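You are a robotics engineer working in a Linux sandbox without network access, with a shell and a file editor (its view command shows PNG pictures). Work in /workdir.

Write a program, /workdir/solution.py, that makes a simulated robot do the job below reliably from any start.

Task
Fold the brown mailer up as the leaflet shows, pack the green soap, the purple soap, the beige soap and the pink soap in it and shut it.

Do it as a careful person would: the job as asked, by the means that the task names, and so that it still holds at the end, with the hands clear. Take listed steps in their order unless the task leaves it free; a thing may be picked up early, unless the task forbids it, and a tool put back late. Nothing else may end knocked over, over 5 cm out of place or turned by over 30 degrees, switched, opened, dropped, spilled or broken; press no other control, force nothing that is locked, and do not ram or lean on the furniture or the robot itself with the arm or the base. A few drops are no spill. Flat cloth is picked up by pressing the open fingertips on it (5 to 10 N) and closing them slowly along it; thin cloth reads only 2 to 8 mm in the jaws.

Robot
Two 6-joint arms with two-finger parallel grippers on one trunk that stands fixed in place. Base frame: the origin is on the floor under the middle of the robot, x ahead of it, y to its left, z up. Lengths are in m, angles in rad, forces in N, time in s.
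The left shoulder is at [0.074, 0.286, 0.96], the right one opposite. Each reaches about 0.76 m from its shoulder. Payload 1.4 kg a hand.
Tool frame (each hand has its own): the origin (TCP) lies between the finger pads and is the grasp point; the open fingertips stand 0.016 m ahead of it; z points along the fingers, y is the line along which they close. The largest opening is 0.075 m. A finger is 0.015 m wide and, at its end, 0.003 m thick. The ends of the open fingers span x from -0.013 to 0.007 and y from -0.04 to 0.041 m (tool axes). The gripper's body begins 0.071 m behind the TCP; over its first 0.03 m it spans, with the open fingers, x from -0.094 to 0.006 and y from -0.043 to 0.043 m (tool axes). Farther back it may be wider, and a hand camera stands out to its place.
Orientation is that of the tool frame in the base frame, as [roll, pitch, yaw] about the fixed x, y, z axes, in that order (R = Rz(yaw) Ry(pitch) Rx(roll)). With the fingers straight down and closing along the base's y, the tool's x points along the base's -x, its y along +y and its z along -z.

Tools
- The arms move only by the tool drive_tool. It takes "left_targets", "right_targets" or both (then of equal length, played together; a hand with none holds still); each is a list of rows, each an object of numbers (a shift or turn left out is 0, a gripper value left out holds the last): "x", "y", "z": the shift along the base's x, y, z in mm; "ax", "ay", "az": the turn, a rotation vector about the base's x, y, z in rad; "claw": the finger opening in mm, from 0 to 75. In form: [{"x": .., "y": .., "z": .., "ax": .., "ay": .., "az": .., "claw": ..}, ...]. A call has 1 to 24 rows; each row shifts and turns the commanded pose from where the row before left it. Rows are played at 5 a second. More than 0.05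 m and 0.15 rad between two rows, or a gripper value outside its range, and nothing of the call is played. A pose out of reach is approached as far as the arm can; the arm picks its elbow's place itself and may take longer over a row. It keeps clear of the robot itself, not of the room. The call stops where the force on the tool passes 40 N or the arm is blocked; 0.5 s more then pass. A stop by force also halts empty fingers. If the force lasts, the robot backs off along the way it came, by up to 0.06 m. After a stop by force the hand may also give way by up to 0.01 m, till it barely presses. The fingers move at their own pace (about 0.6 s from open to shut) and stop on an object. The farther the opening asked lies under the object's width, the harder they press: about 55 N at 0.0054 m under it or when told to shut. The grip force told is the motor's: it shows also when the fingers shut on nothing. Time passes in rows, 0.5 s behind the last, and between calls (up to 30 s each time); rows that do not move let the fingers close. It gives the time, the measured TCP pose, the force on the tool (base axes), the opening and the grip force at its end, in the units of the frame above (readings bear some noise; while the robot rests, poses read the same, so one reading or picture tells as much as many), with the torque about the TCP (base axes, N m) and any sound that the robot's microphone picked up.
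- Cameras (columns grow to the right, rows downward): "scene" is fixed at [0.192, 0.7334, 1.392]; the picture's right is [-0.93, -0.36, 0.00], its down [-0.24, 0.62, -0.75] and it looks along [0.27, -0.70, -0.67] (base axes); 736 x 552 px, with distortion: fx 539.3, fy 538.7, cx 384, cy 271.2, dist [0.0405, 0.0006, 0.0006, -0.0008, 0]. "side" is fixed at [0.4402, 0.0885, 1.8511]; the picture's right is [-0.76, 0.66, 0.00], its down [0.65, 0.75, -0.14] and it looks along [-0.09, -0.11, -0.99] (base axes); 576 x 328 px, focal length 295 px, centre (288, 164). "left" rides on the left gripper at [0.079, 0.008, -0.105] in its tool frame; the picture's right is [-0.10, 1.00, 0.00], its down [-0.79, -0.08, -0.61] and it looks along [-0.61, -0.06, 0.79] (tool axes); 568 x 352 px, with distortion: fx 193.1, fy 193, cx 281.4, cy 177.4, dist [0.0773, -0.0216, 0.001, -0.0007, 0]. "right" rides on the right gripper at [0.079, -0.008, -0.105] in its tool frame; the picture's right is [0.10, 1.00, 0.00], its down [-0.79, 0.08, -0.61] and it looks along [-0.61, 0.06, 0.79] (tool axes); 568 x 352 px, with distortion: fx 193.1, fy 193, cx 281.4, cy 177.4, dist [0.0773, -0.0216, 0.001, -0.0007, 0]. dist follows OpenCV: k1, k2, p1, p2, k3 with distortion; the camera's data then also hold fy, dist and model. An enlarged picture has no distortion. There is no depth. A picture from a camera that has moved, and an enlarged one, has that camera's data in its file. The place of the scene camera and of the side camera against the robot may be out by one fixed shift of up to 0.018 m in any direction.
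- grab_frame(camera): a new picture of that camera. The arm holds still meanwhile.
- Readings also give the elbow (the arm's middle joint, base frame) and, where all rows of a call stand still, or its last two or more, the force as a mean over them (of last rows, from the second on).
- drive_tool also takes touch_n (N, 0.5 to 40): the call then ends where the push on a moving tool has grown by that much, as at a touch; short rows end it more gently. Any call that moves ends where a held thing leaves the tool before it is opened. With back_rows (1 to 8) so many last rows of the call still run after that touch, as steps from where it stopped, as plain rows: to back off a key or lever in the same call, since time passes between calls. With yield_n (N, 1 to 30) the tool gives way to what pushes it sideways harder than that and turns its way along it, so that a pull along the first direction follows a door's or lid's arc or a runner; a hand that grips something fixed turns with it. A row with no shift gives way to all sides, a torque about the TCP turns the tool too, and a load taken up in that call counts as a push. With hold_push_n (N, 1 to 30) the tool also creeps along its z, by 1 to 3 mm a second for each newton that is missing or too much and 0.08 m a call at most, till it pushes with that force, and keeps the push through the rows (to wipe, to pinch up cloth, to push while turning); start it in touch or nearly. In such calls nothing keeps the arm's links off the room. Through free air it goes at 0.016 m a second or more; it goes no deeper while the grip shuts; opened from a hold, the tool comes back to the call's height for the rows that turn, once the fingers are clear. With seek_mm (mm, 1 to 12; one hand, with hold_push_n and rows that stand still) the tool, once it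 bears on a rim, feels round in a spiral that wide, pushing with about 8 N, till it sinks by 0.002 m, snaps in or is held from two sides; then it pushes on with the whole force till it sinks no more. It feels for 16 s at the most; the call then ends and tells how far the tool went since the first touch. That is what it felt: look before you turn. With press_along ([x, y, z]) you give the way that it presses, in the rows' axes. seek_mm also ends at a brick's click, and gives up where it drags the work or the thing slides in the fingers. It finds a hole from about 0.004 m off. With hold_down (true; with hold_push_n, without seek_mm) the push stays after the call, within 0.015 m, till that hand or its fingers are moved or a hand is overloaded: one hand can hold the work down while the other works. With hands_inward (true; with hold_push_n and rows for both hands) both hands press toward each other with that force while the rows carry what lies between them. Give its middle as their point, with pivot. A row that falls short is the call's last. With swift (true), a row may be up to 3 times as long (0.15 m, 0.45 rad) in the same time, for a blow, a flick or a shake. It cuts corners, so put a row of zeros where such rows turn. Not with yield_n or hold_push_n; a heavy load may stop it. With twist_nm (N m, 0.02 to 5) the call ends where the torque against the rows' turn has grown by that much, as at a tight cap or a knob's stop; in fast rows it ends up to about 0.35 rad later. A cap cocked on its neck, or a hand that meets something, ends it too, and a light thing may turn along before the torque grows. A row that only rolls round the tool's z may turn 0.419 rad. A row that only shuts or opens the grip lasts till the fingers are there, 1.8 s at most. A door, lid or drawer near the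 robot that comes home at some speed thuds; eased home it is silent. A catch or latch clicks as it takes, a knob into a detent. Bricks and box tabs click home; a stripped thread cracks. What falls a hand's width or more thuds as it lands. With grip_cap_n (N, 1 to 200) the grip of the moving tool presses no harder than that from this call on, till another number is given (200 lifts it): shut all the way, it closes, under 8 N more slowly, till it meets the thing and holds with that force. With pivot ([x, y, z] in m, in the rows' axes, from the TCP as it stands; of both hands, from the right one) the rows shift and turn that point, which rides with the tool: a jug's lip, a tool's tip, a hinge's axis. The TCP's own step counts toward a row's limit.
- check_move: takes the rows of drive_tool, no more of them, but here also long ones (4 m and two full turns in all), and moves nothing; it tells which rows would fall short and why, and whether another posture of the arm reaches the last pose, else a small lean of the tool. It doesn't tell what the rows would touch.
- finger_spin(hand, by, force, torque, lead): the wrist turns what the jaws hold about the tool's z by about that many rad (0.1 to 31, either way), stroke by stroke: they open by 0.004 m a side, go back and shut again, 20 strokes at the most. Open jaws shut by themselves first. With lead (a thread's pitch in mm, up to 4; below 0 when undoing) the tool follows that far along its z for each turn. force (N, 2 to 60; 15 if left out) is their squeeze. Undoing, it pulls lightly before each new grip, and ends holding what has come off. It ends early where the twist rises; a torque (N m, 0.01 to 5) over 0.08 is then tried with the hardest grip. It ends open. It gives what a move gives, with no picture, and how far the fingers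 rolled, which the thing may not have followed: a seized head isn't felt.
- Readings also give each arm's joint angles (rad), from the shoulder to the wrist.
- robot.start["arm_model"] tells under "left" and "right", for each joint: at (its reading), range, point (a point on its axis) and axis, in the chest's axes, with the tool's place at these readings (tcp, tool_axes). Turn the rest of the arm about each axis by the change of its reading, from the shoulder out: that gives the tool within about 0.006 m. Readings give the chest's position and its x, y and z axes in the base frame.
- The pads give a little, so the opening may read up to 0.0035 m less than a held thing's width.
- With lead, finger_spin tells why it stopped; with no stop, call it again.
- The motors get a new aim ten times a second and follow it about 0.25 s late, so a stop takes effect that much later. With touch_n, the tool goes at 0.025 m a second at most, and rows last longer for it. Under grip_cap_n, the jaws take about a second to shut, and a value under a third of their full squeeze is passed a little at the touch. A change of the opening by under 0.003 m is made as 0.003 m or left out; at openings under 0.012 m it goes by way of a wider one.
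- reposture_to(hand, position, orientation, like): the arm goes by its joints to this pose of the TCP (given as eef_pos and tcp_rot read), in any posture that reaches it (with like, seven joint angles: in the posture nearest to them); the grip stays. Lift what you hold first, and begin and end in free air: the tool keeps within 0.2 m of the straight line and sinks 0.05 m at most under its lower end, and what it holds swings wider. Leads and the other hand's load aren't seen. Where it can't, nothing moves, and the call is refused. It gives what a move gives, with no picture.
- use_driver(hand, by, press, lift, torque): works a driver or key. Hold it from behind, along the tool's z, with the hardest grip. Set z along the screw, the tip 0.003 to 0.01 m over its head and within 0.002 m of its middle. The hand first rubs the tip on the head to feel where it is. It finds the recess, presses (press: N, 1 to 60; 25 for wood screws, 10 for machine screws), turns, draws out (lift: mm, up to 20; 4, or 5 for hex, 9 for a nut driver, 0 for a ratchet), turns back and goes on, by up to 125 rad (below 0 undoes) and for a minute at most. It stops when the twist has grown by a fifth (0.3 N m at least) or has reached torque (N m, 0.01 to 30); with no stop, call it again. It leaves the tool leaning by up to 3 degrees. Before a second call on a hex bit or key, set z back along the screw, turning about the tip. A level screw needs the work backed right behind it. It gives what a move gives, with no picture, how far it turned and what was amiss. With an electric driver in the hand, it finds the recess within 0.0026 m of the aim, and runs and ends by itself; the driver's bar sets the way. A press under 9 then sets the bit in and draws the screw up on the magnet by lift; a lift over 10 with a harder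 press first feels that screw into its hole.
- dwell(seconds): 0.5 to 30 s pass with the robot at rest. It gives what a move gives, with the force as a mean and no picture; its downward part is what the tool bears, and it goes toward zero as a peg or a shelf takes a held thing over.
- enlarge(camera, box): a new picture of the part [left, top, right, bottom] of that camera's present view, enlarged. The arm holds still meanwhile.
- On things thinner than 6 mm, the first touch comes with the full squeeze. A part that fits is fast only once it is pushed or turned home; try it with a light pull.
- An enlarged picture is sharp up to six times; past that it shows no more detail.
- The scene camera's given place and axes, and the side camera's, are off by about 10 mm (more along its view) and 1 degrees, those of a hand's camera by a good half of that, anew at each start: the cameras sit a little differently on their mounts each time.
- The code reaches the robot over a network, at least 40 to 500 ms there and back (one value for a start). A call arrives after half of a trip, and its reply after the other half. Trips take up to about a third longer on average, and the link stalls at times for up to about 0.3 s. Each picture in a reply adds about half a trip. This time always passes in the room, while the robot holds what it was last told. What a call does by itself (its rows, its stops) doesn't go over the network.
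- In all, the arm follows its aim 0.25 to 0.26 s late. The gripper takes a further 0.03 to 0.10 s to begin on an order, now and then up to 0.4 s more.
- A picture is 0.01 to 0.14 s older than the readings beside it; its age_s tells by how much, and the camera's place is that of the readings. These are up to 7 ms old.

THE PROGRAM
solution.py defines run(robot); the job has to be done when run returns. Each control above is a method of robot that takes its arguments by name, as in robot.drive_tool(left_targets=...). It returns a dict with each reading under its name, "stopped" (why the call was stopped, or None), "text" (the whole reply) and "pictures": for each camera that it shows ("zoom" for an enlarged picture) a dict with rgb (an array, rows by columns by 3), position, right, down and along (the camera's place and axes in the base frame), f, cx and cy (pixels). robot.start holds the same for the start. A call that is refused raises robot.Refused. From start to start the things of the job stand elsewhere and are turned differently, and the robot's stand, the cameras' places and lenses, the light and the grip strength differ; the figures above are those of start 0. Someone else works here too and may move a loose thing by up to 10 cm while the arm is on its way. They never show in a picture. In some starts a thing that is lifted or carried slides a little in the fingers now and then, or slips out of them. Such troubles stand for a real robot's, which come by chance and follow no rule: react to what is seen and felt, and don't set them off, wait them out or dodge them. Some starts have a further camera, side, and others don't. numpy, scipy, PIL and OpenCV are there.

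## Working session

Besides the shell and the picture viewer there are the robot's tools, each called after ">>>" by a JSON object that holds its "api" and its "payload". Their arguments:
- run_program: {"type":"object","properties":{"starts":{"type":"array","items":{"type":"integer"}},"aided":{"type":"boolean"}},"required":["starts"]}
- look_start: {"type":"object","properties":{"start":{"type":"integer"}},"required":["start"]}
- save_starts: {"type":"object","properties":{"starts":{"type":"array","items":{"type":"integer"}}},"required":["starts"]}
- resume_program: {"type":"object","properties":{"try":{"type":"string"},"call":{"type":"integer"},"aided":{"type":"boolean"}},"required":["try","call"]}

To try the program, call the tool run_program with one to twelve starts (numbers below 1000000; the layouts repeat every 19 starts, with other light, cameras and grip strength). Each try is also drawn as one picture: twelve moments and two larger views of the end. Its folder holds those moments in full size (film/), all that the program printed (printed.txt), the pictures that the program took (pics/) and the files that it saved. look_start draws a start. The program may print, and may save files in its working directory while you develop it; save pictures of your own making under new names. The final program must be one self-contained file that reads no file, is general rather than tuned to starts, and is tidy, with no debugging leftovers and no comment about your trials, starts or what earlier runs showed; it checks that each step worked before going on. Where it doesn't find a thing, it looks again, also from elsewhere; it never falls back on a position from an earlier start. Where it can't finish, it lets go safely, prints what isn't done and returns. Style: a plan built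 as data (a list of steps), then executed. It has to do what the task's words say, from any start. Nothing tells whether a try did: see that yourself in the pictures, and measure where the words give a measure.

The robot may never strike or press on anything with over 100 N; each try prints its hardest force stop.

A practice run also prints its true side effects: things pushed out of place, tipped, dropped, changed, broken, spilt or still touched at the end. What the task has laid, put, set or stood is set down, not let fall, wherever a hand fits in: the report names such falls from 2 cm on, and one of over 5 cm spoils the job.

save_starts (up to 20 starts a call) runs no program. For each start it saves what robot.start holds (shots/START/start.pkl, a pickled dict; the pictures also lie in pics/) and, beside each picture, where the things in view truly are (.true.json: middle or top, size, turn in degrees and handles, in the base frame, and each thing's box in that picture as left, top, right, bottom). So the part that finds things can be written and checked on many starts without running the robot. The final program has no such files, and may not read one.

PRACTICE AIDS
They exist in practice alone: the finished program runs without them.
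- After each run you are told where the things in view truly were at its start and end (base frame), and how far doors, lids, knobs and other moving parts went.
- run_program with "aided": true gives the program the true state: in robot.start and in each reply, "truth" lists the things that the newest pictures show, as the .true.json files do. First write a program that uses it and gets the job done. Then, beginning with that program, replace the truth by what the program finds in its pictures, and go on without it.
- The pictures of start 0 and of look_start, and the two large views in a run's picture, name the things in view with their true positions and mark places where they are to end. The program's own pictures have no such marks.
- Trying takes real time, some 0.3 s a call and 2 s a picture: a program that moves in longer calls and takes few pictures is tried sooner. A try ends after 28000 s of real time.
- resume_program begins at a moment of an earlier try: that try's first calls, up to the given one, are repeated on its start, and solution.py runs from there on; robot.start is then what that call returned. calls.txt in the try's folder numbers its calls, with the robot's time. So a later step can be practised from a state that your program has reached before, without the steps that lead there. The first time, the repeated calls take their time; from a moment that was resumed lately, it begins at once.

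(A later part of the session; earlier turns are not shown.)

```bash
cd /workdir && cat dev/skills.py
```

```text
# ---------------------------------------------------------------- folding

SET_SHARE, SET_START = 0.57, 10 * DEG
FRONT, BACK, LID, FLAP = (BLANK.index[name] for name in ("front wall", "back wall", "lid", "tuck flap"))
CREASE_STIFFNESS = BLANK.hinged * [1.0 if "wing" in name else 1.6 for name in BLANK.names]


def set_by(rest, angle):
    """Where creases come to rest once they have been bent to the angle."""
    return np.maximum(rest, SET_SHARE * (angle - SET_START))


def moments(rest, folds):
    return CREASE_STIFFNESS * (folds - set_by(rest, folds))


class Spot:
    """A place on a panel's rim (mm, in the flat drawing), to be pushed from behind at a depth from the rim."""

    def __init__(self, x, y, depth=11):
        self.point, self.depth = np.array([x, y, 0]) * MM, depth * MM
        nearest = np.argmin(norm(BLANK.points - self.point) + BLANK.at_root)
        self.panel, self.out = BLANK.owner[nearest], BLANK.normals[nearest]
        outward = BLANK.outward[self.panel]
        self.length = (self.point - BLANK.crease[self.panel]) @ outward
        self.root = frame(axes(EZ, np.cross(EZ, outward)), self.point - self.length * outward)

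    def rim(self, frames):
        """The spot's place, the way out of the panel there, and the way in which it is pushed."""
        T = frames[self.panel]
        return apply(T, self.point), T[:3, :3] @ self.out, T[:3, 2]

    def lever(self, frames, crease):
        """How the spot moves with a crease that carries it."""
        hinges, ways = BLANK.hinges(frames)
        edge, out, _ = self.rim(frames)
        return np.cross(ways[crease], edge - 0.7 * self.depth * out - hinges[crease])

    def touched(self, frames, turns):
        """Tool poses in which the shut fingers reach past the rim and touch the panel, how squarely they bear,
        and how much they do so with their side instead of their end."""
        edge, out, normal = self.rim(frames)
        along, ahead = np.cross(out, normal), turns[..., 2]
        flat = unit(ahead - (ahead @ along)[..., None] * along)
        on_face = (flat @ normal > 0)[..., None]
        side, depth = np.where(on_face, normal, np.cross(flat, along)), min(self.depth, max(11 * MM, (edge[2] - TABLE) / 2))
        pose = touching(turns, edge - normal * HALF_CARD + depth * np.where(on_face, -out, flat), side, depth)
        return pose, side @ normal, finger_reach(turns, normal, 1) - finger_reach(turns, normal, 0)


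class Grip:
    """Where the fingertips lie on a panel that is held by its faces (mm, in the flat drawing), and how they point."""

    def __init__(self, x, y, inward, lean):
        self.tips, self.inward, self.lean = np.array([x, y, 0]) * MM, unit([*inward, 0]), lean
        self.panel = BLANK.panel_at(self.tips)
        self.creases = np.nonzero(BLANK.carries[:, self.panel])[0]


RIMS = {"front wall": [Spot(x, -108.3, 15) for x in (25, -25, 56, -56)], "right back ear": [Spot(136, 77)], "left back ear": [Spot(-136, 77)]}
FRONT_GRIPS = [Grip(x, -85, (0, 1), 54) for x in (30, -30, 55, -55)]
EAR_GRIPS = {side: [Grip(s * x, y, (-s, -0.8), 33) for x, y in ((112, 85), (112, 89), (108, 90))] for side, s in SIDES.items()}
BASE_PRESSES = [(0, 10), (-40, 10), (40, 10), (-40, 25), (40, 25)]
FLAP_GRIPS = [Grip(x, 238, (0, -1), 60) for x in (0, 40, -40)]
SIDE_PARTS = {side: [BLANK.index[f"{side} {name}"] for name in ("outer wall", "wall top", "inner wall", "front ear", "back ear")]
              for side in SIDES}
ROLLED = np.array([89.5, 83.5, 96.2, 89.5, 89.5]) * DEG
LOWEST_RIM, PRIED = 13 * MM, 14.6
SKID, SKID_WAY = np.array([-5, 0, 16]) * MM, unit([-0.92, 0, -1])
SKID_TURNS = np.array([rot(EZ * way) @ rot(EX * 47 * DEG) @ axes(-EZ, EY) for way in np.arange(-48, 49, 8) * DEG])

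# The inner finger's x and z and the opening (mm), and the push outward and upward (N).
ROLL = np.array([(87, 88, 60, -2, 0), (68, 84, 60, -3, -1), (55, 72, 60, -3, -3), (50, 55, 60, -3, -5), (51, 44, 54, -3, -5),
                 (55, 35, 38, -3, -4), (60, 28, 29, -3, -5), (67, 20, 22, -2, -10), (80, 17, 8, 0, 0)])
# The lid's and the flap's angle (degrees), then the lower finger's y and z (mm); the opening (mm), and the push along y and z (N).
TUCK = np.array([(0, 0, 35, 0, 0), (50, 90, 35, 1.5, -1), (52, 112, 35, 2.5, -1), (60, 112, 35, 2.5, -1), (70, 109, 35, 2.5, -1.5)])
SHUT = np.array([(-64, 52, 44, 1, -1.5), (-67, 36, 50, 0, -2), (-67, 18, 50, 0, -8)])


class Folder(Bench):
    """The jobs by which the hands work the card."""

    def angle(self, name):
        return self.tracker.folds[BLANK.index[name]] / DEG

    def folded(self, angles):
        """The present folds, with these creases at other angles (degrees)."""
        folds = self.tracker.folds.copy()
        folds[[BLANK.index[name] for name in angles]] = np.array(list(angles.values())) * DEG
        return folds

    def expect(self, folds, creases, slid=3 * MM):
        """These creases were worked, and should now stand as in folds."""
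        self.tracker.doubt(slid, np.nonzero(self.tracker.folds > 10 * DEG)[0], DEG)
        self.tracker.doubt(0, creases)
        self.tracker.folds[:] = np.where(self.tracker.locked, self.tracker.folds, folds)

    def land(self, arm):
        """Bear lightly on what lies under the fingertips; gives how much higher it lies than was thought."""
        self.move(arm, arm.aim, -6 * EZ)
        return min(max(arm.miss()[2], -3 * MM), 4 * MM)

    def pinching(self, spot, tilt):
        """One finger stands on the spot's rim, the other one behind its crease, and the hand leans back about that one."""
        rest, heel = self.tracker.folds[spot.panel], 67 * MM - spot.length
        foot, tilts = np.array([0, heel, HALF_CARD]), np.r_[-2, np.linspace(-2, tilt, 5)] * DEG
        across = np.arcsin(np.sin(rest) + heel / spot.length * np.sin(tilts))
        widths = heel * np.cos(tilts) + spot.length * np.cos(across) + np.where(np.arange(6), -MM, 7 * MM)

        def course(turns):
            poses = [about(foot + 2 * MM * EY, -EX, tilt) @ touching(turns, foot - EY * width / 2, -EZ) for tilt, width in zip(tilts, widths)]
            above = shifted(poses[0], EZ * (0.015 + spot.length * np.sin(rest)))
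            return self.tracker.box() @ spot.root @ np.array([above, *poses]), tilt / 6 - 4 * turns[..., 2, 2] - 10
        scene = without(self.mailer_cloud()[BLANK.skin_owner != spot.panel], apply(self.tracker.box() @ spot.root, foot), 0.07)
        return Stroke(course, straddling(EY, -EZ, 35), [scene] * 7, [widths[0], *widths], (tilts + across)[-1], 20)

    def pinch(self, name):
        """Pry a flat panel up so far that a finger fits under it."""
        def perform(work):
            self.arrive(work)
            arm, poses, widths = work.arm, work.poses(), work.stroke.openings
            self.move(arm, poses[1], pace=0.008)
            poses = shifted(poses, self.land(arm) * EZ)
            self.move(arm, poses[2], -9 * EZ, claws=widths[2] - 5 * MM, grip_cap_n=9)
            self.set_claw(arm, arm.claw)
            self.move(arm, poses[2], -20 * EZ)
            self.set_claw(arm, widths[2] - 14 * MM, grip_cap_n=6)
            self.move(arm, poses[2:], -20 * EZ)
            self.probe(arm, 'up')
            self.move(arm, poses[-2:1:-1], -7 * EZ, claws=widths[0])
            self.leave(arm, poses[0])
            self.expect(set_by(self.tracker.folds, self.folded({name: work.stroke.about / DEG})), [BLANK.index[name]], 5 * MM)
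        if self.angle(name) < PRIED:
            return Job([self.pinching(spot, tilt) for spot in RIMS[name] for tilt in (34, 40)], perform, [BLANK.index[name]])

    def gripped(self, grip, states, turns):
        local = frame(turns, grip.tips - turns @ TIP)
        return [self.tracker.frames(folds)[grip.panel] @ local for folds in states]

    def gripping(self, grip, states, press, merit=0):
        """The stroke that takes a panel by its faces and follows it through these folds."""
        def course(turns):
            poses = self.gripped(grip, states, turns)
            return [backed(poses[0], GRIP_LEAVE), *poses], merit + turns[..., 2] @ grip.inward
        scenes = [self.mailer_cloud(), *(self.mailer_cloud(folds)[BLANK.skin_owner != grip.panel] for folds in states)]
        openings = [GRIP_OPENING] * 2 + [4 * MM] * (len(states) - 1)
        turns = straddling(EZ, grip.inward, grip.lean, 3)
        return Stroke(course, turns, scenes, openings, (grip, states[-1]), press, len(states) * (len(states) > 1))

    def grip(self, grips, press=HOLDING_PUSH):
        """Hold the mailer down by a panel's faces."""
        def perform(work):
            self.grasp(work)
            self.move(work.arm, work.arm.aim, -press * EZ)
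        return Job([self.gripping(grip, [self.tracker.folds], press) for grip in grips], perform, grips[0].creases)

    def twist(self, grips, name, angles, press, keep=False):
        """Bend a crease to the greatest of the angles that can be had, by a grip on a panel that it carries."""
        def perform(work):
            self.grasp(work)
            arm, (grip, bent), before = work.arm, work.stroke.about, self.tracker.folds.copy()
            bent = self.folded({name: bent[BLANK.index[name]] / DEG})
            self.move(arm, self.gripped(grip, np.linspace(before, bent, 12), work.turn), np.linspace(0, -press, 12)[:, None] * EZ)
            self.probe(arm, 'twisted')
            left = bent if keep else set_by(before, bent)
            arm.way_out = backed(self.gripped(grip, [left], work.turn)[0], GRIP_LEAVE)
            if not keep:
                self.call("dwell", seconds=6)
                self.move(arm, self.gripped(grip, np.linspace(bent, left, 8), work.turn), np.linspace(-press, -2, 8)[:, None] * EZ)
            self.expect(left, grip.creases, 5 * MM)
        strokes = [self.gripping(grip, np.linspace(self.tracker.folds, self.folded({name: angle}), 3), press, (angle - max(angles)) / 12)
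                   for angle in angles for grip in grips]
        return Job(strokes, perform, np.concatenate([grip.creases for grip in grips]))

    def pressing(self, x, y, press):
        """The stroke that stands the open fingertips on the flat card, to both sides of the place x, y (mm)."""
        place = np.array([x * MM, y * MM, HALF_CARD])

        def course(turns):
            pose = self.tracker.box() @ touching(turns, place, -EZ)
            feet = np.abs(place) + np.abs(turns[..., 1]) * WATCH_OPENING / 2
            return [shifted(backed(pose, 0.012), 0.012 * EZ), pose], np.where((feet[..., 0] < 0.08) & (feet[..., 1] < 0.1), -turns[..., 2, 2], -9)
        turns = np.vstack([straddling(rot(EZ * way) @ EX, -EZ, 45, 15) for way in np.arange(0, 180, 15) * DEG])
        cloud = self.mailer_cloud()
        return Stroke(course, turns, [cloud[cloud[:, 2] > TABLE + 4 * MM]] * 2, [WATCH_OPENING] * 2, None, press)

    def press(self, places, press=HOLDING_PUSH):
        """Hold the flat card down with the fingertips."""
        def perform(work):
            self.arrive(work)
            self.move(work.arm, work.poses()[1], pace=0.008)
            self.move(work.arm, shifted(work.arm.aim, self.land(work.arm) * EZ), -press * EZ)
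        return Job([self.pressing(x, y, press) for x, y in places], perform)

    def pushing(self, spot, states, merit=0):
        """The stroke that pushes a panel at the spot through these folds."""
        low = spot.rim(self.tracker.frames(states[0]))[0][2] < TABLE + 0.02

        def course(turns):
            turns = self.tracker.box()[:3, :3] @ turns
            poses, square, sidelong = zip(*(spot.touched(self.tracker.frames(folds), turns) for folds in states))
            _, out, normal = spot.rim(self.tracker.frames(states[0]))
            back = 0.025 * unit(out * [1, 1, 0]) + 0.02 * EZ if low else -0.014 * normal - (0.008 + spot.depth / 2) * turns[..., 2]
            return [shifted(poses[0], back), *poses], merit + 2 - 3 * np.mean(sidelong, 0) - 9 * (np.min(square, 0) < 0.6)
        scenes = [without(self.mailer_cloud(folds), spot.rim(self.tracker.frames(folds))[0], spot.depth + 0.009) for folds in states]
        return Stroke(course, TURNS, scenes[:1] + scenes, [0] * (len(scenes) + 1), spot)

    def push(self, work, crease, states, rest, lead):
        """Lead the pushing hand through these folds, after the holding hand if that gives way.
        What it falls short by is added to the lead of its aim; tells whether it stayed on the panel."""
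        arm, spot, holder = work.arm, work.stroke.about, self.other(work.arm)
        for folds in states:
            frames = self.tracker.frames(folds)
            lever, normal = spot.lever(frames, crease), spot.rim(frames)[2]
            pose = spot.touched(frames, self.tracker.box()[:3, :3] @ work.turn)[0]
            force = normal * moments(rest, folds)[crease] / max(lever @ normal, 0.02)
            self.move(arm, shifted(pose, holder.gave() + lead), force, pace=0.008)
            miss = apply(arm.pose(), TIP) - apply(pose, TIP) - holder.gave()
            self.note(arm, f'{folds[crease] / DEG:.0f} miss{self.tracker.box()[:3, :3].T @ miss / MM} lead{self.tracker.box()[:3, :3].T @ lead / MM}')
            if miss @ normal > 15 * MM:
                return False
            lead[:] = np.clip(lead - 0.6 * miss, -20 * MM, 20 * MM)
        return True

    def set_against(self, work):
        """Bring the pushing fingers up to their spot, or under it while the holding hand lifts the mailer."""
        arm, holder, spot = work.arm, self.other(work.arm), work.stroke.about
        edge, out, normal = spot.rim(self.tracker.frames())
        if edge[2] > TABLE + 0.02:
            return self.move(arm, shifted(work.poses()[1], -4 * MM * normal), pace=0.008, settle=3, within=1.5 * MM)
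        held, push, lying = holder.aim, holder.force, edge[2] < TABLE + LOWEST_RIM
        if lying:
            self.move(holder, [held, shifted(held, 0.04 * EZ)])
        self.move(arm, shifted(work.poses()[1], 0.018 * unit(out * [1, 1, 0])), pace=0.008, settle=2)
        self.move(arm, work.poses()[1], pace=0.008, settle=1)
        if lying:
            self.move(holder, [held, held], [0 * EZ, push])

    def bend(self, name, spots, angle, hold, setting=0.5):
        """Push the named crease to the angle, at one of the spots, and let it spring back against the hand."""
        crease, before, frames = BLANK.index[name], self.tracker.folds.copy(), self.tracker.frames()
        lacking = max(TABLE + LOWEST_RIM - spots[0].rim(frames)[0][2], 0)
        start = self.folded({name: (before[crease] + lacking / norm(spots[0].lever(frames, crease))) / DEG})
        keys = np.linspace(start, self.folded({name: angle}), 2 + int((angle - start[crease] / DEG) / 30))

        def perform(work):
            self.arrive(work)
            self.set_against(work)
            self.probe(work.arm, f'set miss{work.arm.miss() / MM}')
            arm, spot, rest, lead = work.arm, work.stroke.about, set_by(before, keys[-1]), np.zeros(3)
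            steps = 2 + int((keys[-1] - start)[crease] * norm(spot.lever(frames, crease)) / (6 * MM + 0.06 * spot.length))
            arm.way_out = shifted(work.poses()[-1], 0.05 * EZ)
            self.expect(rest, [crease])
            if self.push(work, crease, np.linspace(start, keys[-1], steps)[[*range(1, steps), -1]], before, lead):
                self.probe(arm, f'bent holder{self.other(arm).gave() / MM}')
                self.call("dwell", seconds=setting)
                self.push(work, crease, np.linspace(keys[-1], rest, 5)[1:], rest, lead)
                arm.way_out = self.pushing(spot, [rest]).course(work.turn)[0][0]
            else:
                arm.way_out = shifted(backed(arm.pose(), 0.02), 0.04 * EZ)
            self.leave(arm, arm.way_out)
        return Job([self.pushing(spot, keys, -0.2 * k) for k, spot in enumerate(spots)], perform, [crease], hold)

    def rolling(self, side, y, folds):
        """The stroke that pushes a side wall up, rolls its inner wall over and squeezes the two together."""
        s, outer = SIDES[side], folds[SIDE_PARTS[side][0]]
        rising = [(93 + 108 * np.cos(a), 108 * np.sin(a) - 20, 60) for a in np.linspace(outer, 85 * DEG, 3)]
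        path = np.array([np.add(rising[0], (14, 0, 0)), *rising, *ROLL[:, :3]]) * MM

        def course(turns):
            return [self.tracker.box() @ touching(turns, np.array([s * (x + opening / 2), y * MM, z]), -EZ) for x, z, opening in path], -turns[..., 2, 2]
        cloud, own = self.mailer_cloud(folds), np.isin(BLANK.skin_owner, SIDE_PARTS[side])
        return Stroke(course, straddling(EX, -EZ, 45), [cloud] + [cloud[~own]] * (len(path) - 1), list(path[:, 2]))

    def roll(self, side):
        """Roll a side wall in over its ears, while the other hand keeps the back wall up or the mailer down."""
        def perform(work):
            self.arrive(work)
            arm, poses, openings = work.arm, work.poses(), work.stroke.openings
            outward = self.tracker.box()[:3, 0] * SIDES[side]
            pushes = np.vstack([[[0, 0], [0, 0], [-1, 0], [-1.5, 0]], ROLL[:, 3:]]) @ [outward, EZ]
            arm.way_out = shifted(backed(poses[-1], 0.06), 0.03 * EZ)
            self.heard.clear()
            for a, b in ((1, 5), (5, 8), (8, 11), (11, 12)):
                self.move(arm, poses[a:b], pushes[a:b], pace=0.008, claws=openings[a:b], grip_cap_n=CARD_GRIP)
                self.probe(arm, 'roll')
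            for lean in (5, 7, 9, 11):
                self.move(arm, poses[-1], claws=3 * MM)
                self.set_claw(arm, 3 * MM)
                self.probe(arm, 'squeezed')
                arm.aim = arm.pose()
                self.move(arm, arm.aim, lean * (outward - EZ))
                self.set_claw(arm, 12 * MM)
                self.probe(arm, 'eased')
                self.clicks[side] += self.heard.count("click")
                self.heard.clear()
                if self.clicks[side] >= 2:
                    break
            self.move(arm, arm.aim, claws=0.022)
            self.leave(arm, backed(arm.aim, 0.06))
            self.expect(self.folded(dict(zip(np.take(BLANK.names, SIDE_PARTS[side]), ROLLED / DEG))), SIDE_PARTS[side])
        stands = self.angle("back wall") > 80
        hold = self.grip(FRONT_GRIPS) if stands else self.twist(EAR_GRIPS[OTHER[side]], "back wall", [92], 7, keep=True)
        return Job([self.rolling(side, y, self.folded({"back wall": 90})) for y in (-20, -5, 10)], perform, SIDE_PARTS[side] + [FRONT, BACK], hold)

    def skidding(self, spot, states, beyond):
        """The stroke that bears down on the spot with the sloping side of the shut fingers, which reach beyond it."""
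        above = self.mailer_cloud()[:, 2].max() - spot.rim(self.tracker.frames(states[0]))[0][2] + 0.015

        def course(turns):
            merit, turns = 3 * turns[..., 1, 2], self.tracker.box()[:3, :3] @ turns
            poses = [frame(turns, spot.rim(self.tracker.frames(folds))[0] - turns @ (SKID + beyond * SKID_WAY)) for folds in states]
            return [shifted(poses[0], above * EZ), *poses], merit
        scenes = [self.mailer_cloud(folds)[~BLANK.carries[LID, BLANK.skin_owner]] for folds in states]
        return Stroke(course, SKID_TURNS, [self.mailer_cloud(), *scenes], [0] * (len(states) + 1), press=10)

    def skid(self, name, spot, angle, beyond, presses, setting):
        """Fold the named crease by bearing down on the spot, so that the table takes the push."""
        keys = np.linspace(self.tracker.folds, self.folded({name: angle}), len(presses))

        def perform(work):
            self.arrive(work)
            arm, poses, rest = work.arm, work.poses(), set_by(keys[0], keys[-1])
            self.move(arm, shifted(poses[1], 3 * MM * EZ), pace=0.008, settle=2, within=1.5 * MM)
            self.move(arm, poses[1:], np.outer(presses, -EZ), pace=0.008, settle=2, within=2 * MM)
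            self.call("dwell", seconds=setting)
            self.probe(arm, f'set miss{arm.miss() / MM}')
            back = self.skidding(spot, np.linspace(rest, keys[-1], 3), beyond).course(work.turn)[0]
            self.leave(arm, [back[2], back[1], shifted(back[1], 0.03 * EZ)])
            self.expect(rest, [LID, FLAP], 5 * MM)
        return Job([self.skidding(spot, keys, beyond)], perform, [LID, FLAP])

    def back_up(self):
        """Stand the fingertips against the back wall, just under the lid's hinge."""
        def perform(work):
            self.arrive(work)
            self.move(work.arm, work.poses()[1], pace=0.006, settle=1)
        return Job([self.pushing(Spot(0, 108.3, 10), [self.tracker.folds])], perform)

    def tuck(self, _):
        """The lower of the parted fingers pushes the flap in behind the front wall, the upper one takes the lid down."""
        inward, across = unit([0, 1, -1]), unit([0, 1, 1])
        keys = [np.maximum(self.tracker.folds, self.folded({"lid": lid, "tuck flap": flap})) for lid, flap in TUCK[:, :2]]
        tips = [apply(BLANK.frames(np.eye(4), folds)[FLAP], (0, 0.249, -HALF_CARD)) for folds in keys]
        tips = [tips[0] - 0.02 * inward, *tips, *(SHUT[:, :2] * MM @ [EY, EZ])]
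        rows = np.vstack([TUCK[:1], TUCK, SHUT])
        openings = rows[:, 2] * MM

        def course(turns):
            poses = [self.tracker.box() @ touching(turns, tip + across * opening / 2, inward) for tip, opening in zip(tips, openings)]
            return poses, 2 * turns[..., 2] @ inward

        def perform(work):
            self.arrive(work)
            arm, holder = work.arm, self.other(work.arm)
            for pose, push, opening in list(zip(work.poses(), rows[:, 3:] @ self.tracker.box()[:3, 1:3].T, openings))[1:]:
                self.move(arm, shifted(pose, holder.gave()), push, pace=0.008, claws=opening)
                arm.aim = shifted(pose, holder.gave())
                self.settle(arm, 2 * (push[2] > -5), 2 * MM)
                self.probe(arm, f'miss{arm.miss() / MM} holder{holder.gave() / MM}')
            self.call("dwell", seconds=5)
            self.leave(arm, [arm.aim, shifted(arm.aim, 0.06 * EZ)])
            self.expect(self.folded({"lid": 90, "tuck flap": 89}), [LID, FLAP], 5 * MM)
        stroke = Stroke(course, straddling(across, inward, 35), [self.mailer_cloud()] + [NOTHING] * (len(tips) - 1), list(openings))
        return Job([stroke], perform, [LID, FLAP], self.back_up())

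    def front_wall(self, name):
        if self.angle(name) >= PRIED:
            return self.bend(name, RIMS[name], 148, self.press(BASE_PRESSES, 16), 8)

    def back_ear(self, name):
        if self.angle(name) >= PRIED:
            return self.bend(name, RIMS[name], 142, self.press([(x, y) for x in (0, -40 * SIDES[name.split()[0]]) for y in (80, 40)]))

    def back_wall(self, name):
        angles = (74, 83, 92) if self.angle(name) > 12 else (50, 62, 74, 83, 92)
        return self.twist(EAR_GRIPS["left"] + EAR_GRIPS["right"], name, angles, 7)

    def front_ear(self, name):
        return self.bend(name, [Spot(SIDES[name.split()[0]] * 124, -98)], 135, self.grip(FRONT_GRIPS))

    def outer_wall(self, name):
        return self.bend(name, [Spot(SIDES[name.split()[0]] * 195.3, y) for y in (-45, -10)], 88, self.grip(FRONT_GRIPS))

    def wing(self, name):
        return self.bend(name, [Spot(SIDES[name.split()[0]] * 120.7, y, 14) for y in (172, 180)], 145, self.grip(FLAP_GRIPS), 3)

    def kink(self, name):
        return self.twist(FLAP_GRIPS, name, [50], 8)

    def flap(self, name):
        return self.skid(name, Spot(0, 264.6), 105, 16 * MM, (3, 5, 4, 3), 5)

    def lid(self, name):
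        return self.skid(name, Spot(0, 217.6), 80, 30 * MM, (10, 5, 2, 2, 2), 15)

    def rolled(self, side):
        """Whether the side wall was heard to lock and is seen to stand; from then on it is taken as rigid."""
        outer, top, inner = self.tracker.folds[SIDE_PARTS[side][:3]] / DEG
        if self.clicks[side] >= 2 and outer > 80 and top + inner > 165:
            self.tracker.lock(SIDE_PARTS[side] + [FRONT, BACK], np.r_[ROLLED, 89.5 * DEG, 90 * DEG])
        return self.tracker.locked[SIDE_PARTS[side][0]]
```

```bash
cd /workdir && cat dev/place.py dev/plan.py dev/debug.py
```

```text
# ---------------------------------------------------------------- where the work is done

OVERVIEWS = [((0.31, 0.2, 1.0), 5), ((0.36, 0.14, 1.03), 20), ((0.3, 0.33, 1.01), 8), ((0.4, 0.25, 1.0), 12)]
STRIDE = np.array([0.02, 0.02, 10 * DEG])
STRIDES = np.argwhere(np.ones((21, 35, 25))) - (10, 17, 12)
SLIDING_ROOM, FETCHING, TABLE_FRICTION = 18 * MM, 2.5, 0.35


class Worker(Folder):
    """Finds the things, and takes the mailer to where the hands can do each job."""

    def overview(self, place, tilt):
        for arm in self.arms.values():
            goal = frame(rot(-EY * tilt * DEG) @ axes(-EZ, -EX), np.multiply(place, [1, SIDE_OF[arm.hand], 1]))
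            self.move(arm, goal, pace=0.03, claws=WATCH_OPENING)
        return [self.sight(arm) for arm in self.arms.values()]

    def calibrate(self):
        """Find where each hand's camera sits, from how it sees the fingers."""
        for arm in self.arms.values():
            self.restart(arm)
        for arm in self.arms.values():
            for x, y, z in ((0.4, 0.24, 0.93), (0.34, 0.3, 0.9), (0.35, 0.15, 0.92)):
                self.move(arm, frame(axes(-EZ, -EX), (x, y * SIDE_OF[arm.hand], z)), pace=0.03)
                shots = []
                for opening in (0.075, 0.05, 0.025):
                    self.set_claw(arm, opening)
                    shots.append((self.shoot(arm), arm.opening))
                arm.mount, share = find_mount(MOUNTS[arm.hand], shots)
                if share > 0.6:
                    break
            else:
                raise Trouble(f"the {arm.hand} camera doesn't show its fingers")

    def explore(self):
        """Find the blank, the table's edge in front of it, the leaflet and the tray."""
        self.calibrate()
        for place, tilt in OVERVIEWS:
            near = self.overview(place, tilt)
            (_, *self.tracker.place[:]), k = max((find_blank(sight), k) for k, sight in enumerate(near))
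            if self.tracker.update([near[k]]):
                self.tracker.update([self.sight(self.watch_mailer(near[1 - k].arm, VIEWPOINTS[0]))])
                far = self.overview((0.47, 0.2, 0.98), 28)
                self.tray, self.edge = find_tray(near + far), self.mailer_cloud()[:, 0].min()
                if self.tray.any():
                    self.fixed = np.vstack([find_leaflet(far, self.edge), rim_of(self.tray) + 8 * MM * EZ])
                    return
        raise Trouble("the blank or the tray is nowhere to be seen")

    def room_at(self, places):
        """How far the mailer would be from other things, the trunk and the table's edge at these places."""
        motions = frame(rot(places[:, 2:] * EZ), places * [1, 1, 0] + (TABLE + MM) * EZ).astype(np.float32)
        rim = apply(inv(self.tracker.box()), self.mailer_cloud()[:len(BLANK.points):4])
        gaps = cKDTree(self.things).query(MAP[:, :, None] + np.outer(np.arange(9) * 0.02, EZ), distance_upper_bound=0.1)[0]
        room = apply(motions, BLANK.outline[0])[..., 0].min(1) - self.edge + SLIDING_ROOM
        for points in apply(motions, rim).swapaxes(0, 1):
            cells = np.clip(np.round((points - MAP[0, 0]) / (MAP_CELL, MAP_CELL, 0.02)), 0, np.array(gaps.shape) - 1).astype(int)
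            room = np.minimum.reduce([room, gaps[tuple(cells.T)], trunk_gap(points)])
        return room

    def handles(self):
        """The grips by which the mailer can be carried."""
        if self.angle("front wall") > 60:
            return FRONT_GRIPS
        return [grip for side in SIDES for grip in EAR_GRIPS[side] if self.angle(f"{side} back ear") > 60]

    def sites(self, station):
        """Ways along which the mailer can be slid, to ever less handy places; the empty way leaves it where it is."""
        cells = STRIDES if self.handles() else STRIDES[STRIDES[:, 2] == 0]
        room, strides = self.room_at(self.tracker.place + cells * STRIDE), norm(cells)
        cells = cells[room >= np.minimum(room[strides == 0] + MM * (strides - 2), SLIDING_ROOM)]
        places, here, tree = self.tracker.place + cells * STRIDE, norm(cells).argmin(), cKDTree(cells)
        far, came = dijkstra(tree.sparse_distance_matrix(tree, 1.8, output_type="coo_matrix"), indices=here, return_predecessors=True)
        cost = 0.2 * far + FETCHING * (far > 0) + (0 if station is None else norm((places - station) / STRIDE))
        for _ in range(40):
            way = [cost.argmin()]
            if cost[way[0]] == np.inf:
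                return
            cost[(norm(cells - cells[way[0]]) < 1.9) & ((far > 0) | (way[0] == here))] = np.inf
            while way[0] != here:
                way.insert(0, came[way[0]])
            yield places[way[1:]]

    def site_for(self, jobs, station):
        """The way to the handiest place at which one of the jobs can be done, and how it is done there."""
        here = self.tracker.place.copy()
        for places in self.sites(station):
            self.tracker.place[:] = [here, *places][-1]
            way = next(filter(None, map(self.plan, filter(None, (make() for make in jobs)))), None)
            self.tracker.place[:] = here
            if way:
                return places, way
        raise OutOfReach("the hands can't get at it")

    def carrying(self, hold, places):
        """A hold on the mailer that goes on to take it through these places."""
        motions = [on_table(*place) @ inv(self.tracker.box()) for place in places]

        def course(turns):
            poses, merit = hold.course(turns)
            return [*poses, *(motion @ poses[-1] for motion in motions)], merit
        return hold._replace(course=course, scenes=hold.scenes + [NOTHING] * len(places), openings=hold.openings + hold.openings[-1:] * len(places))

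    def carry(self, places):
        """Slide the mailer along the places, as far as one hand can take it."""
        def perform(work):
            hold.perform(work)
            arm, motions = work.arm, np.array([on_table(*place) for place in places[:count]]) @ inv(self.tracker.box())
            poses = np.array([arm.aim, *(motions @ arm.aim)])
            drags = TABLE_FRICTION * work.stroke.press * unit(np.diff(apply(poses, TIP), axis=0))
            self.move(arm, poses, arm.force + np.vstack([drags[:1], drags]), settle=3, within=4 * MM)
            self.probe(arm, f'carried miss{arm.miss() / MM}')
            short = arm.miss() * [1, 1, 0]
            arm.aim, arm.way_out = shifted(arm.aim, short), shifted(motions[-1] @ arm.way_out, short)
            self.tracker.place[:] = places[count - 1] + short
            self.expect(self.tracker.folds, [], 6 * MM)
        for hold in filter(None, (self.handles() and self.grip(self.handles(), 3), self.press(BASE_PRESSES[:3], 9))):
            for count in range(len(places), 0, -1):
                if way := self.plan(Job([self.carrying(stroke, places[:count]) for stroke in hold.strokes], perform, hold.bends)):
                    return self.do(way)
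        raise OutOfReach("no hand can move the mailer")

    def work(self, station, *jobs):
        """Do the first of the jobs that can be done, near the station; the mailer is slid there first."""
        for carried in range(7):
            places, way = self.site_for(jobs, station if carried < 4 else None)
            if not len(places):
                return self.do(way)
            self.carry(places)
            self.survey()
        raise Trouble("the mailer doesn't come to where it is wanted")

    def fold(self, station, *jobs):
        self.work(station, *jobs)
        self.survey()


# ---------------------------------------------------------------- the plan

SQUARE, ASKEW = np.array([0.41, 0.05, -90 * DEG]), np.array([0.42, 0.08, -35 * DEG])
PACKING = np.array([0.42, 0.08, -45 * DEG])


class Step(NamedTuple):
    what: str
    done: Callable      # these two take the packer
    act: Callable
    tries: int = 5


def folding(name, least, station, *jobs, tries=5):
    """The step that works a crease till it rests at the angle least."""
    return Step(f"folding the {name}", lambda packer: packer.angle(name) >= least,
                lambda packer: packer.fold(station, *(functools.partial(job, packer, name) for job in jobs)), tries)


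def raise_handle(packer):
    """The flat blank can only be dragged; a raised wall or ear lets the hands turn it, too."""
    jobs = [(job, name) for name in RIMS for job in (Packer.front_wall if "wall" in name else Packer.back_ear, Packer.pinch)]
    packer.fold(None, *(functools.partial(job, packer, name) for job, name in jobs))


def rolling(side):
    return Step(f"rolling the {side} wall in", lambda packer: packer.rolled(side),
                lambda packer: packer.fold(SQUARE, lambda: packer.roll(side)))


def packing(name):
    return Step(f"packing the {name}", lambda packer: name in packer.packed, lambda packer: packer.pack(PACKING, name), 8)


PLAN = [
    Step("finding the mailer", lambda packer: packer.tray is not None, Packer.explore, 2),
    Step("raising a panel to hold the blank by", Packer.handles, raise_handle, 12),
    folding("front wall", 79, SQUARE, Packer.front_wall, Packer.pinch, tries=8),
    folding("right back ear", 66, SQUARE, Packer.back_ear, Packer.pinch, tries=8),
    folding("left back ear", 66, SQUARE, Packer.back_ear, Packer.pinch, tries=8),
    folding("back wall", 27, SQUARE, Packer.back_wall),
    folding("right front ear", 62, SQUARE, Packer.front_ear),
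    folding("left front ear", 62, SQUARE, Packer.front_ear),
    folding("right outer wall", 35, SQUARE, Packer.outer_wall),
    rolling("right"),
    folding("left outer wall", 35, SQUARE, Packer.outer_wall),
    rolling("left"),
    *map(packing, SOAP_TINTS),
    folding("right wing", 78, SQUARE, Packer.wing),
    folding("left wing", 78, SQUARE, Packer.wing),
    folding("tuck flap", 12, None, Packer.kink),
    folding("tuck flap", 52, ASKEW, Packer.flap),
    folding("lid", 38, ASKEW, Packer.lid),
    folding("lid", 85, ASKEW, Packer.tuck),
]


def carry_out(packer, step):
    """Try the step till it is seen to be done; after trouble, let go and look afresh."""
    shaken, packer.tried = False, {hand: [] for hand in HANDS}
    for _ in range(step.tries):
        try:
            if shaken:
                packer.recover()
            shaken = False
            if step.done(packer):
                return True
            step.act(packer)
        except (Trouble, packer.robot.Refused) as trouble:
            print(f"{step.what}: {trouble}")
            shaken = True
    return not shaken and step.done(packer)


def run(robot):
    packer = Packer(robot)
    undone = list(PLAN)
    while undone and carry_out(packer, undone[0]):
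        del undone[0]
    packer.retire()
    print("Not done: " + ", ".join(dict.fromkeys(step.what for step in undone)) if undone else "The mailer is packed and shut.")


# ================================================================ DEV ONLY
import pickle, base64, zlib, time, traceback, copy, builtins
from PIL import Image
np.set_printoptions(suppress=True, linewidth=200, precision=1)
class DBG: fresh = {}; calls = 0; truth = {}; time = 0; folds = {}; place = None; cams = {}; grip = {}; probes = 1; notes = 0; states = 0; brief = ''; step = 0; stop = 99
LOG = open('log.txt', 'w', buffering=1)
def print(*a): builtins.print(*a, file=LOG)
def short(n): return ''.join(w[0] for w in n.split()) + {'wall top': 'T', 'wing': 'g', 'lid': 'id'}.get(n.split(' ', 1)[-1], '')
_call = Driver.call
def call(self, tool, **kw):
    r = _call(self, tool, **kw); DBG.calls += 1; DBG.time = r.get('time', DBG.time)
    for t in r.get('truth') or []:
        DBG.truth[t['name']] = t
    if tool != 'grab_frame': DBG.fresh = {}
    DBG.fresh.update({t['name'][13:].replace('lid wing', 'wing'): t['now'] for t in r.get('truth') or [] if 'now' in t})
    for k, v in r.items():
        if tool != 'check_move' and ((k == 'stopped' and v) or any(w in k for w in ('reach', 'sound', 'hear', 'short', 'micro'))): print(f'   !! c{DBG.calls} {k[:11]}: {str(v)[:110]}')
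    DBG.reply = r; DBG.grip.update({h: r[h + '_grasp_force'] for h in HANDS if h + '_grasp_force' in r})
    if r.get('stopped'): print('   ', [(h[0], apply(a.pose(), TIP) / MM, r[h + '_ft_force']) for h, a in self.arms.items()])
    for h, a in self.arms.items():
        if tool == 'drive_tool' and h + '_targets' in kw and norm(r[h + '_ft_force']) > 30: print(f'   ! c{DBG.calls} {h} ft', r[h + '_ft_force'], 'mine', a.effort())
    return r
Driver.call = call
def snapshot(b):
    t = b.tracker
    return copy.deepcopy(dict(arms={h: dict(a.__dict__, load=a.load and tuple(a.load)) for h, a in b.arms.items()}, tracker={k: v for k, v in t.__dict__.items() if k != 'arms'}))
def restore(b, s):
    for h, a in b.arms.items():
        a.card_tint = a.load = a.way_out = a.anchor = None; a.__dict__.update({k: v for k, v in copy.deepcopy(s['arms'][h]).items() if k != 'holds'})
        if a.load: a.load = Load(*a.load)
    b.tracker.locked = np.arange(17) == 0; b.tracker.__dict__.update(copy.deepcopy(s['tracker'])); b.tracker.adopt(b.tracker.state)
_shoot = Bench.shoot
def shoot(self, arm):
    v = _shoot(self, arm); r = DBG.reply
    pickle.dump(dict(pic={k: x for k, x in r['pictures'][arm.hand].items() if k != 'rgb'}, rgb=cv2.imencode('.png', r['pictures'][arm.hand]['rgb'])[1], hand=arm.hand, state=snapshot(self), truth=r.get('truth'), r={k: x for k, x in r.items() if k not in ('pictures', 'truth')}), open(f'c{DBG.calls:04d}_{arm.hand}.pkl', 'wb'))
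    return v
Bench.shoot = shoot
def folds_text(b):
    o = ''
    for i, n in enumerate(BLANK.names):
        a, t = b.tracker.folds[i] / DEG, DBG.fresh.get(n)
        if i and (abs(a - DBG.folds.get(n, (0, 0))[0]) > 2.5 or (t is not None and abs(t - DBG.folds.get(n, (0, 0))[1]) > 2.5)):
            o += f' {short(n)}={a:.0f}' + (f'({t:.0f})' if t is not None else ''); DBG.folds[n] = (a, t if t is not None else a)
    m = DBG.truth.get('brown mailer')
    p = (round(m['centre'][0] * 1e3), round(m['centre'][1] * 1e3), round(m['centre'][2] * 1e3) - 741, round(m['yaw']), m['tilt']) if m else tuple(np.round(b.tracker.place * [1e3, 1e3, 1 / DEG]).astype(int).tolist())
    if DBG.place is None or np.abs(np.subtract(p, DBG.place)).max() > 2:
        o += ' M' + str(p).replace(' ', ''); DBG.place = p
    return o
_update = Tracker.update
def update(self, sights, creases=None):
    arm = sights[-1].arm
    if len(sights) > 1: pickle.dump(creases, open(f'g{DBG.calls:04d}.pkl', 'wb'))
    p0 = apply(inv(self.box()) @ arm.pose(), TIP); q = _update(self, sights, creases); p1 = apply(inv(self.box()) @ arm.pose(), TIP)
    print(f'  c{DBG.calls} ' + ('survey' if len(sights) > 1 else f'look {arm.hand[0]}') + f' {self.share:.2f} d{norm(p1 - p0) / MM:.1f}' + folds_text(DBG.bench))
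    return q
Tracker.update = update
def describe(b, c):
    R = b.tracker.box()[:3, :3].T @ c.poses()[0][:3, :3]
    return f'{c.arm.hand[0]} s{c.score:.1f} z{np.round(R[:, 2] * 10).astype(int)} x{np.round(R[:, 0] * 10).astype(int)}'
_do = Bench.do
def do(self, way):
    name = way.job.perform.__qualname__.split('.')[1]; DBG.brief += name[0]
    print(f'  c{DBG.calls} {name} at{np.round(self.tracker.place * [1e3, 1e3, 1 / DEG]).astype(int)}', describe(self, way.work), '| hold ' + describe(self, way.hold) if way.hold else '')
    return _do(self, way)
Bench.do = do
def probe(b, arm, tag=''):
    if DBG.probes: b.shoot(arm)
    T = inv(b.tracker.box()) @ arm.pose()
    print(f'  c{DBG.calls} . {tag} tip{apply(T, TIP) / MM} w{arm.opening / MM:.1f} g{DBG.grip.get(arm.hand, 0):.0f} F{np.round(b.tracker.box()[:3, :3].T @ arm.effort()).astype(int)}' + folds_text(b))
Bench.probe = probe
def note(b, arm, tag):
    if DBG.notes: print(f'  c{DBG.calls} : {tag}')
Bench.note = note
def zoom(b, tag, cam='scene', half=0.16, p=None):
    if cam not in DBG.cams: DBG.cams[cam] = b.call('grab_frame', camera=cam)['pictures'][cam]
    c = DBG.cams[cam]; d = (b.tracker.box()[:3, 3] + [0, 0, 0.05] if p is None else p) - c['position']; z = d @ c['along']
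    u = c['cx'] + c['f'] * d @ c['right'] / z; v = c['cy'] + c['f'] * d @ c['down'] / z; H, W = c['rgb'].shape[:2]; h = half * c['f'] / z; w = h * W / H
    r = b.call('enlarge', camera=cam, box=[int(max(0, u - w)), int(max(0, v - h)), int(min(W, u + w)), int(min(H, v + h))])
    Image.fromarray(r['pictures']['zoom']['rgb']).save(f'z{DBG.calls:04d}_{tag}.png'); print(f'  c{DBG.calls} zoom {tag}' + folds_text(b))
def save_state(b, k):
    s = snapshot(b)
    s['bench'] = {n: v for n, v in b.__dict__.items() if n not in ('robot', 'arms', 'tracker')}
    s['calls'] = DBG.calls; s['step'] = k
    pickle.dump(s, open(f'state{DBG.states:02d}.pkl', 'wb')); DBG.states += 1
def run(robot):
    t0 = time.time(); first = 0
    if STATE:
        b = Packer.__new__(Packer); b.robot = robot; b.heard = []; b.arms = {h: Arm.__new__(Arm) for h in HANDS}; b.tracker = Tracker.__new__(Tracker); b.tracker.arms = b.arms
        b.swung = set(); b.tried = {h: [] for h in HANDS}; b.fixed, b.tray, b.soaps, b.packed, b.clicks, b.edge = NOTHING, None, dict.fromkeys(SOAP_TINTS), set(), dict.fromkeys(SIDES, 0), 0.2
        s = pickle.loads(zlib.decompress(base64.b64decode(STATE))); restore(b, s); b.__dict__.update(s['bench']); first = s['step']; DBG.calls = s['calls']
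    else: b = Packer(robot)
    DBG.bench = b; ok = True
    for t in robot.start.get('truth') or []: DBG.truth[t['name']] = t
    try:
        for k, step in list(enumerate(PLAN))[first:DBG.stop]:
            def act(b):
                print(f'== {k} s{DBG.states} c{DBG.calls} t{DBG.time:.0f} real{time.time() - t0:.0f} cpu{time.process_time():.0f}', step.what); save_state(b, k)
                try: step.act(b)
                except Exception: DBG.brief += '!'; raise
            DBG.brief += f' {k}'
            ok = carry_out(b, step._replace(act=act))
            if not ok: break
        print(f'== {k + bool(ok)} s{DBG.states} c{DBG.calls} end'); save_state(b, k + bool(ok))
        if DBG.stop == 99: b.retire()
    except Exception:
        ok = False; print(traceback.format_exc()); DBG.brief += ' CRASH ' + traceback.format_exc().splitlines()[-1][:100]
    builtins.print('OK' if ok else 'FAIL', f't{DBG.time:.0f} real{time.time() - t0:.0f}', DBG.brief)
```

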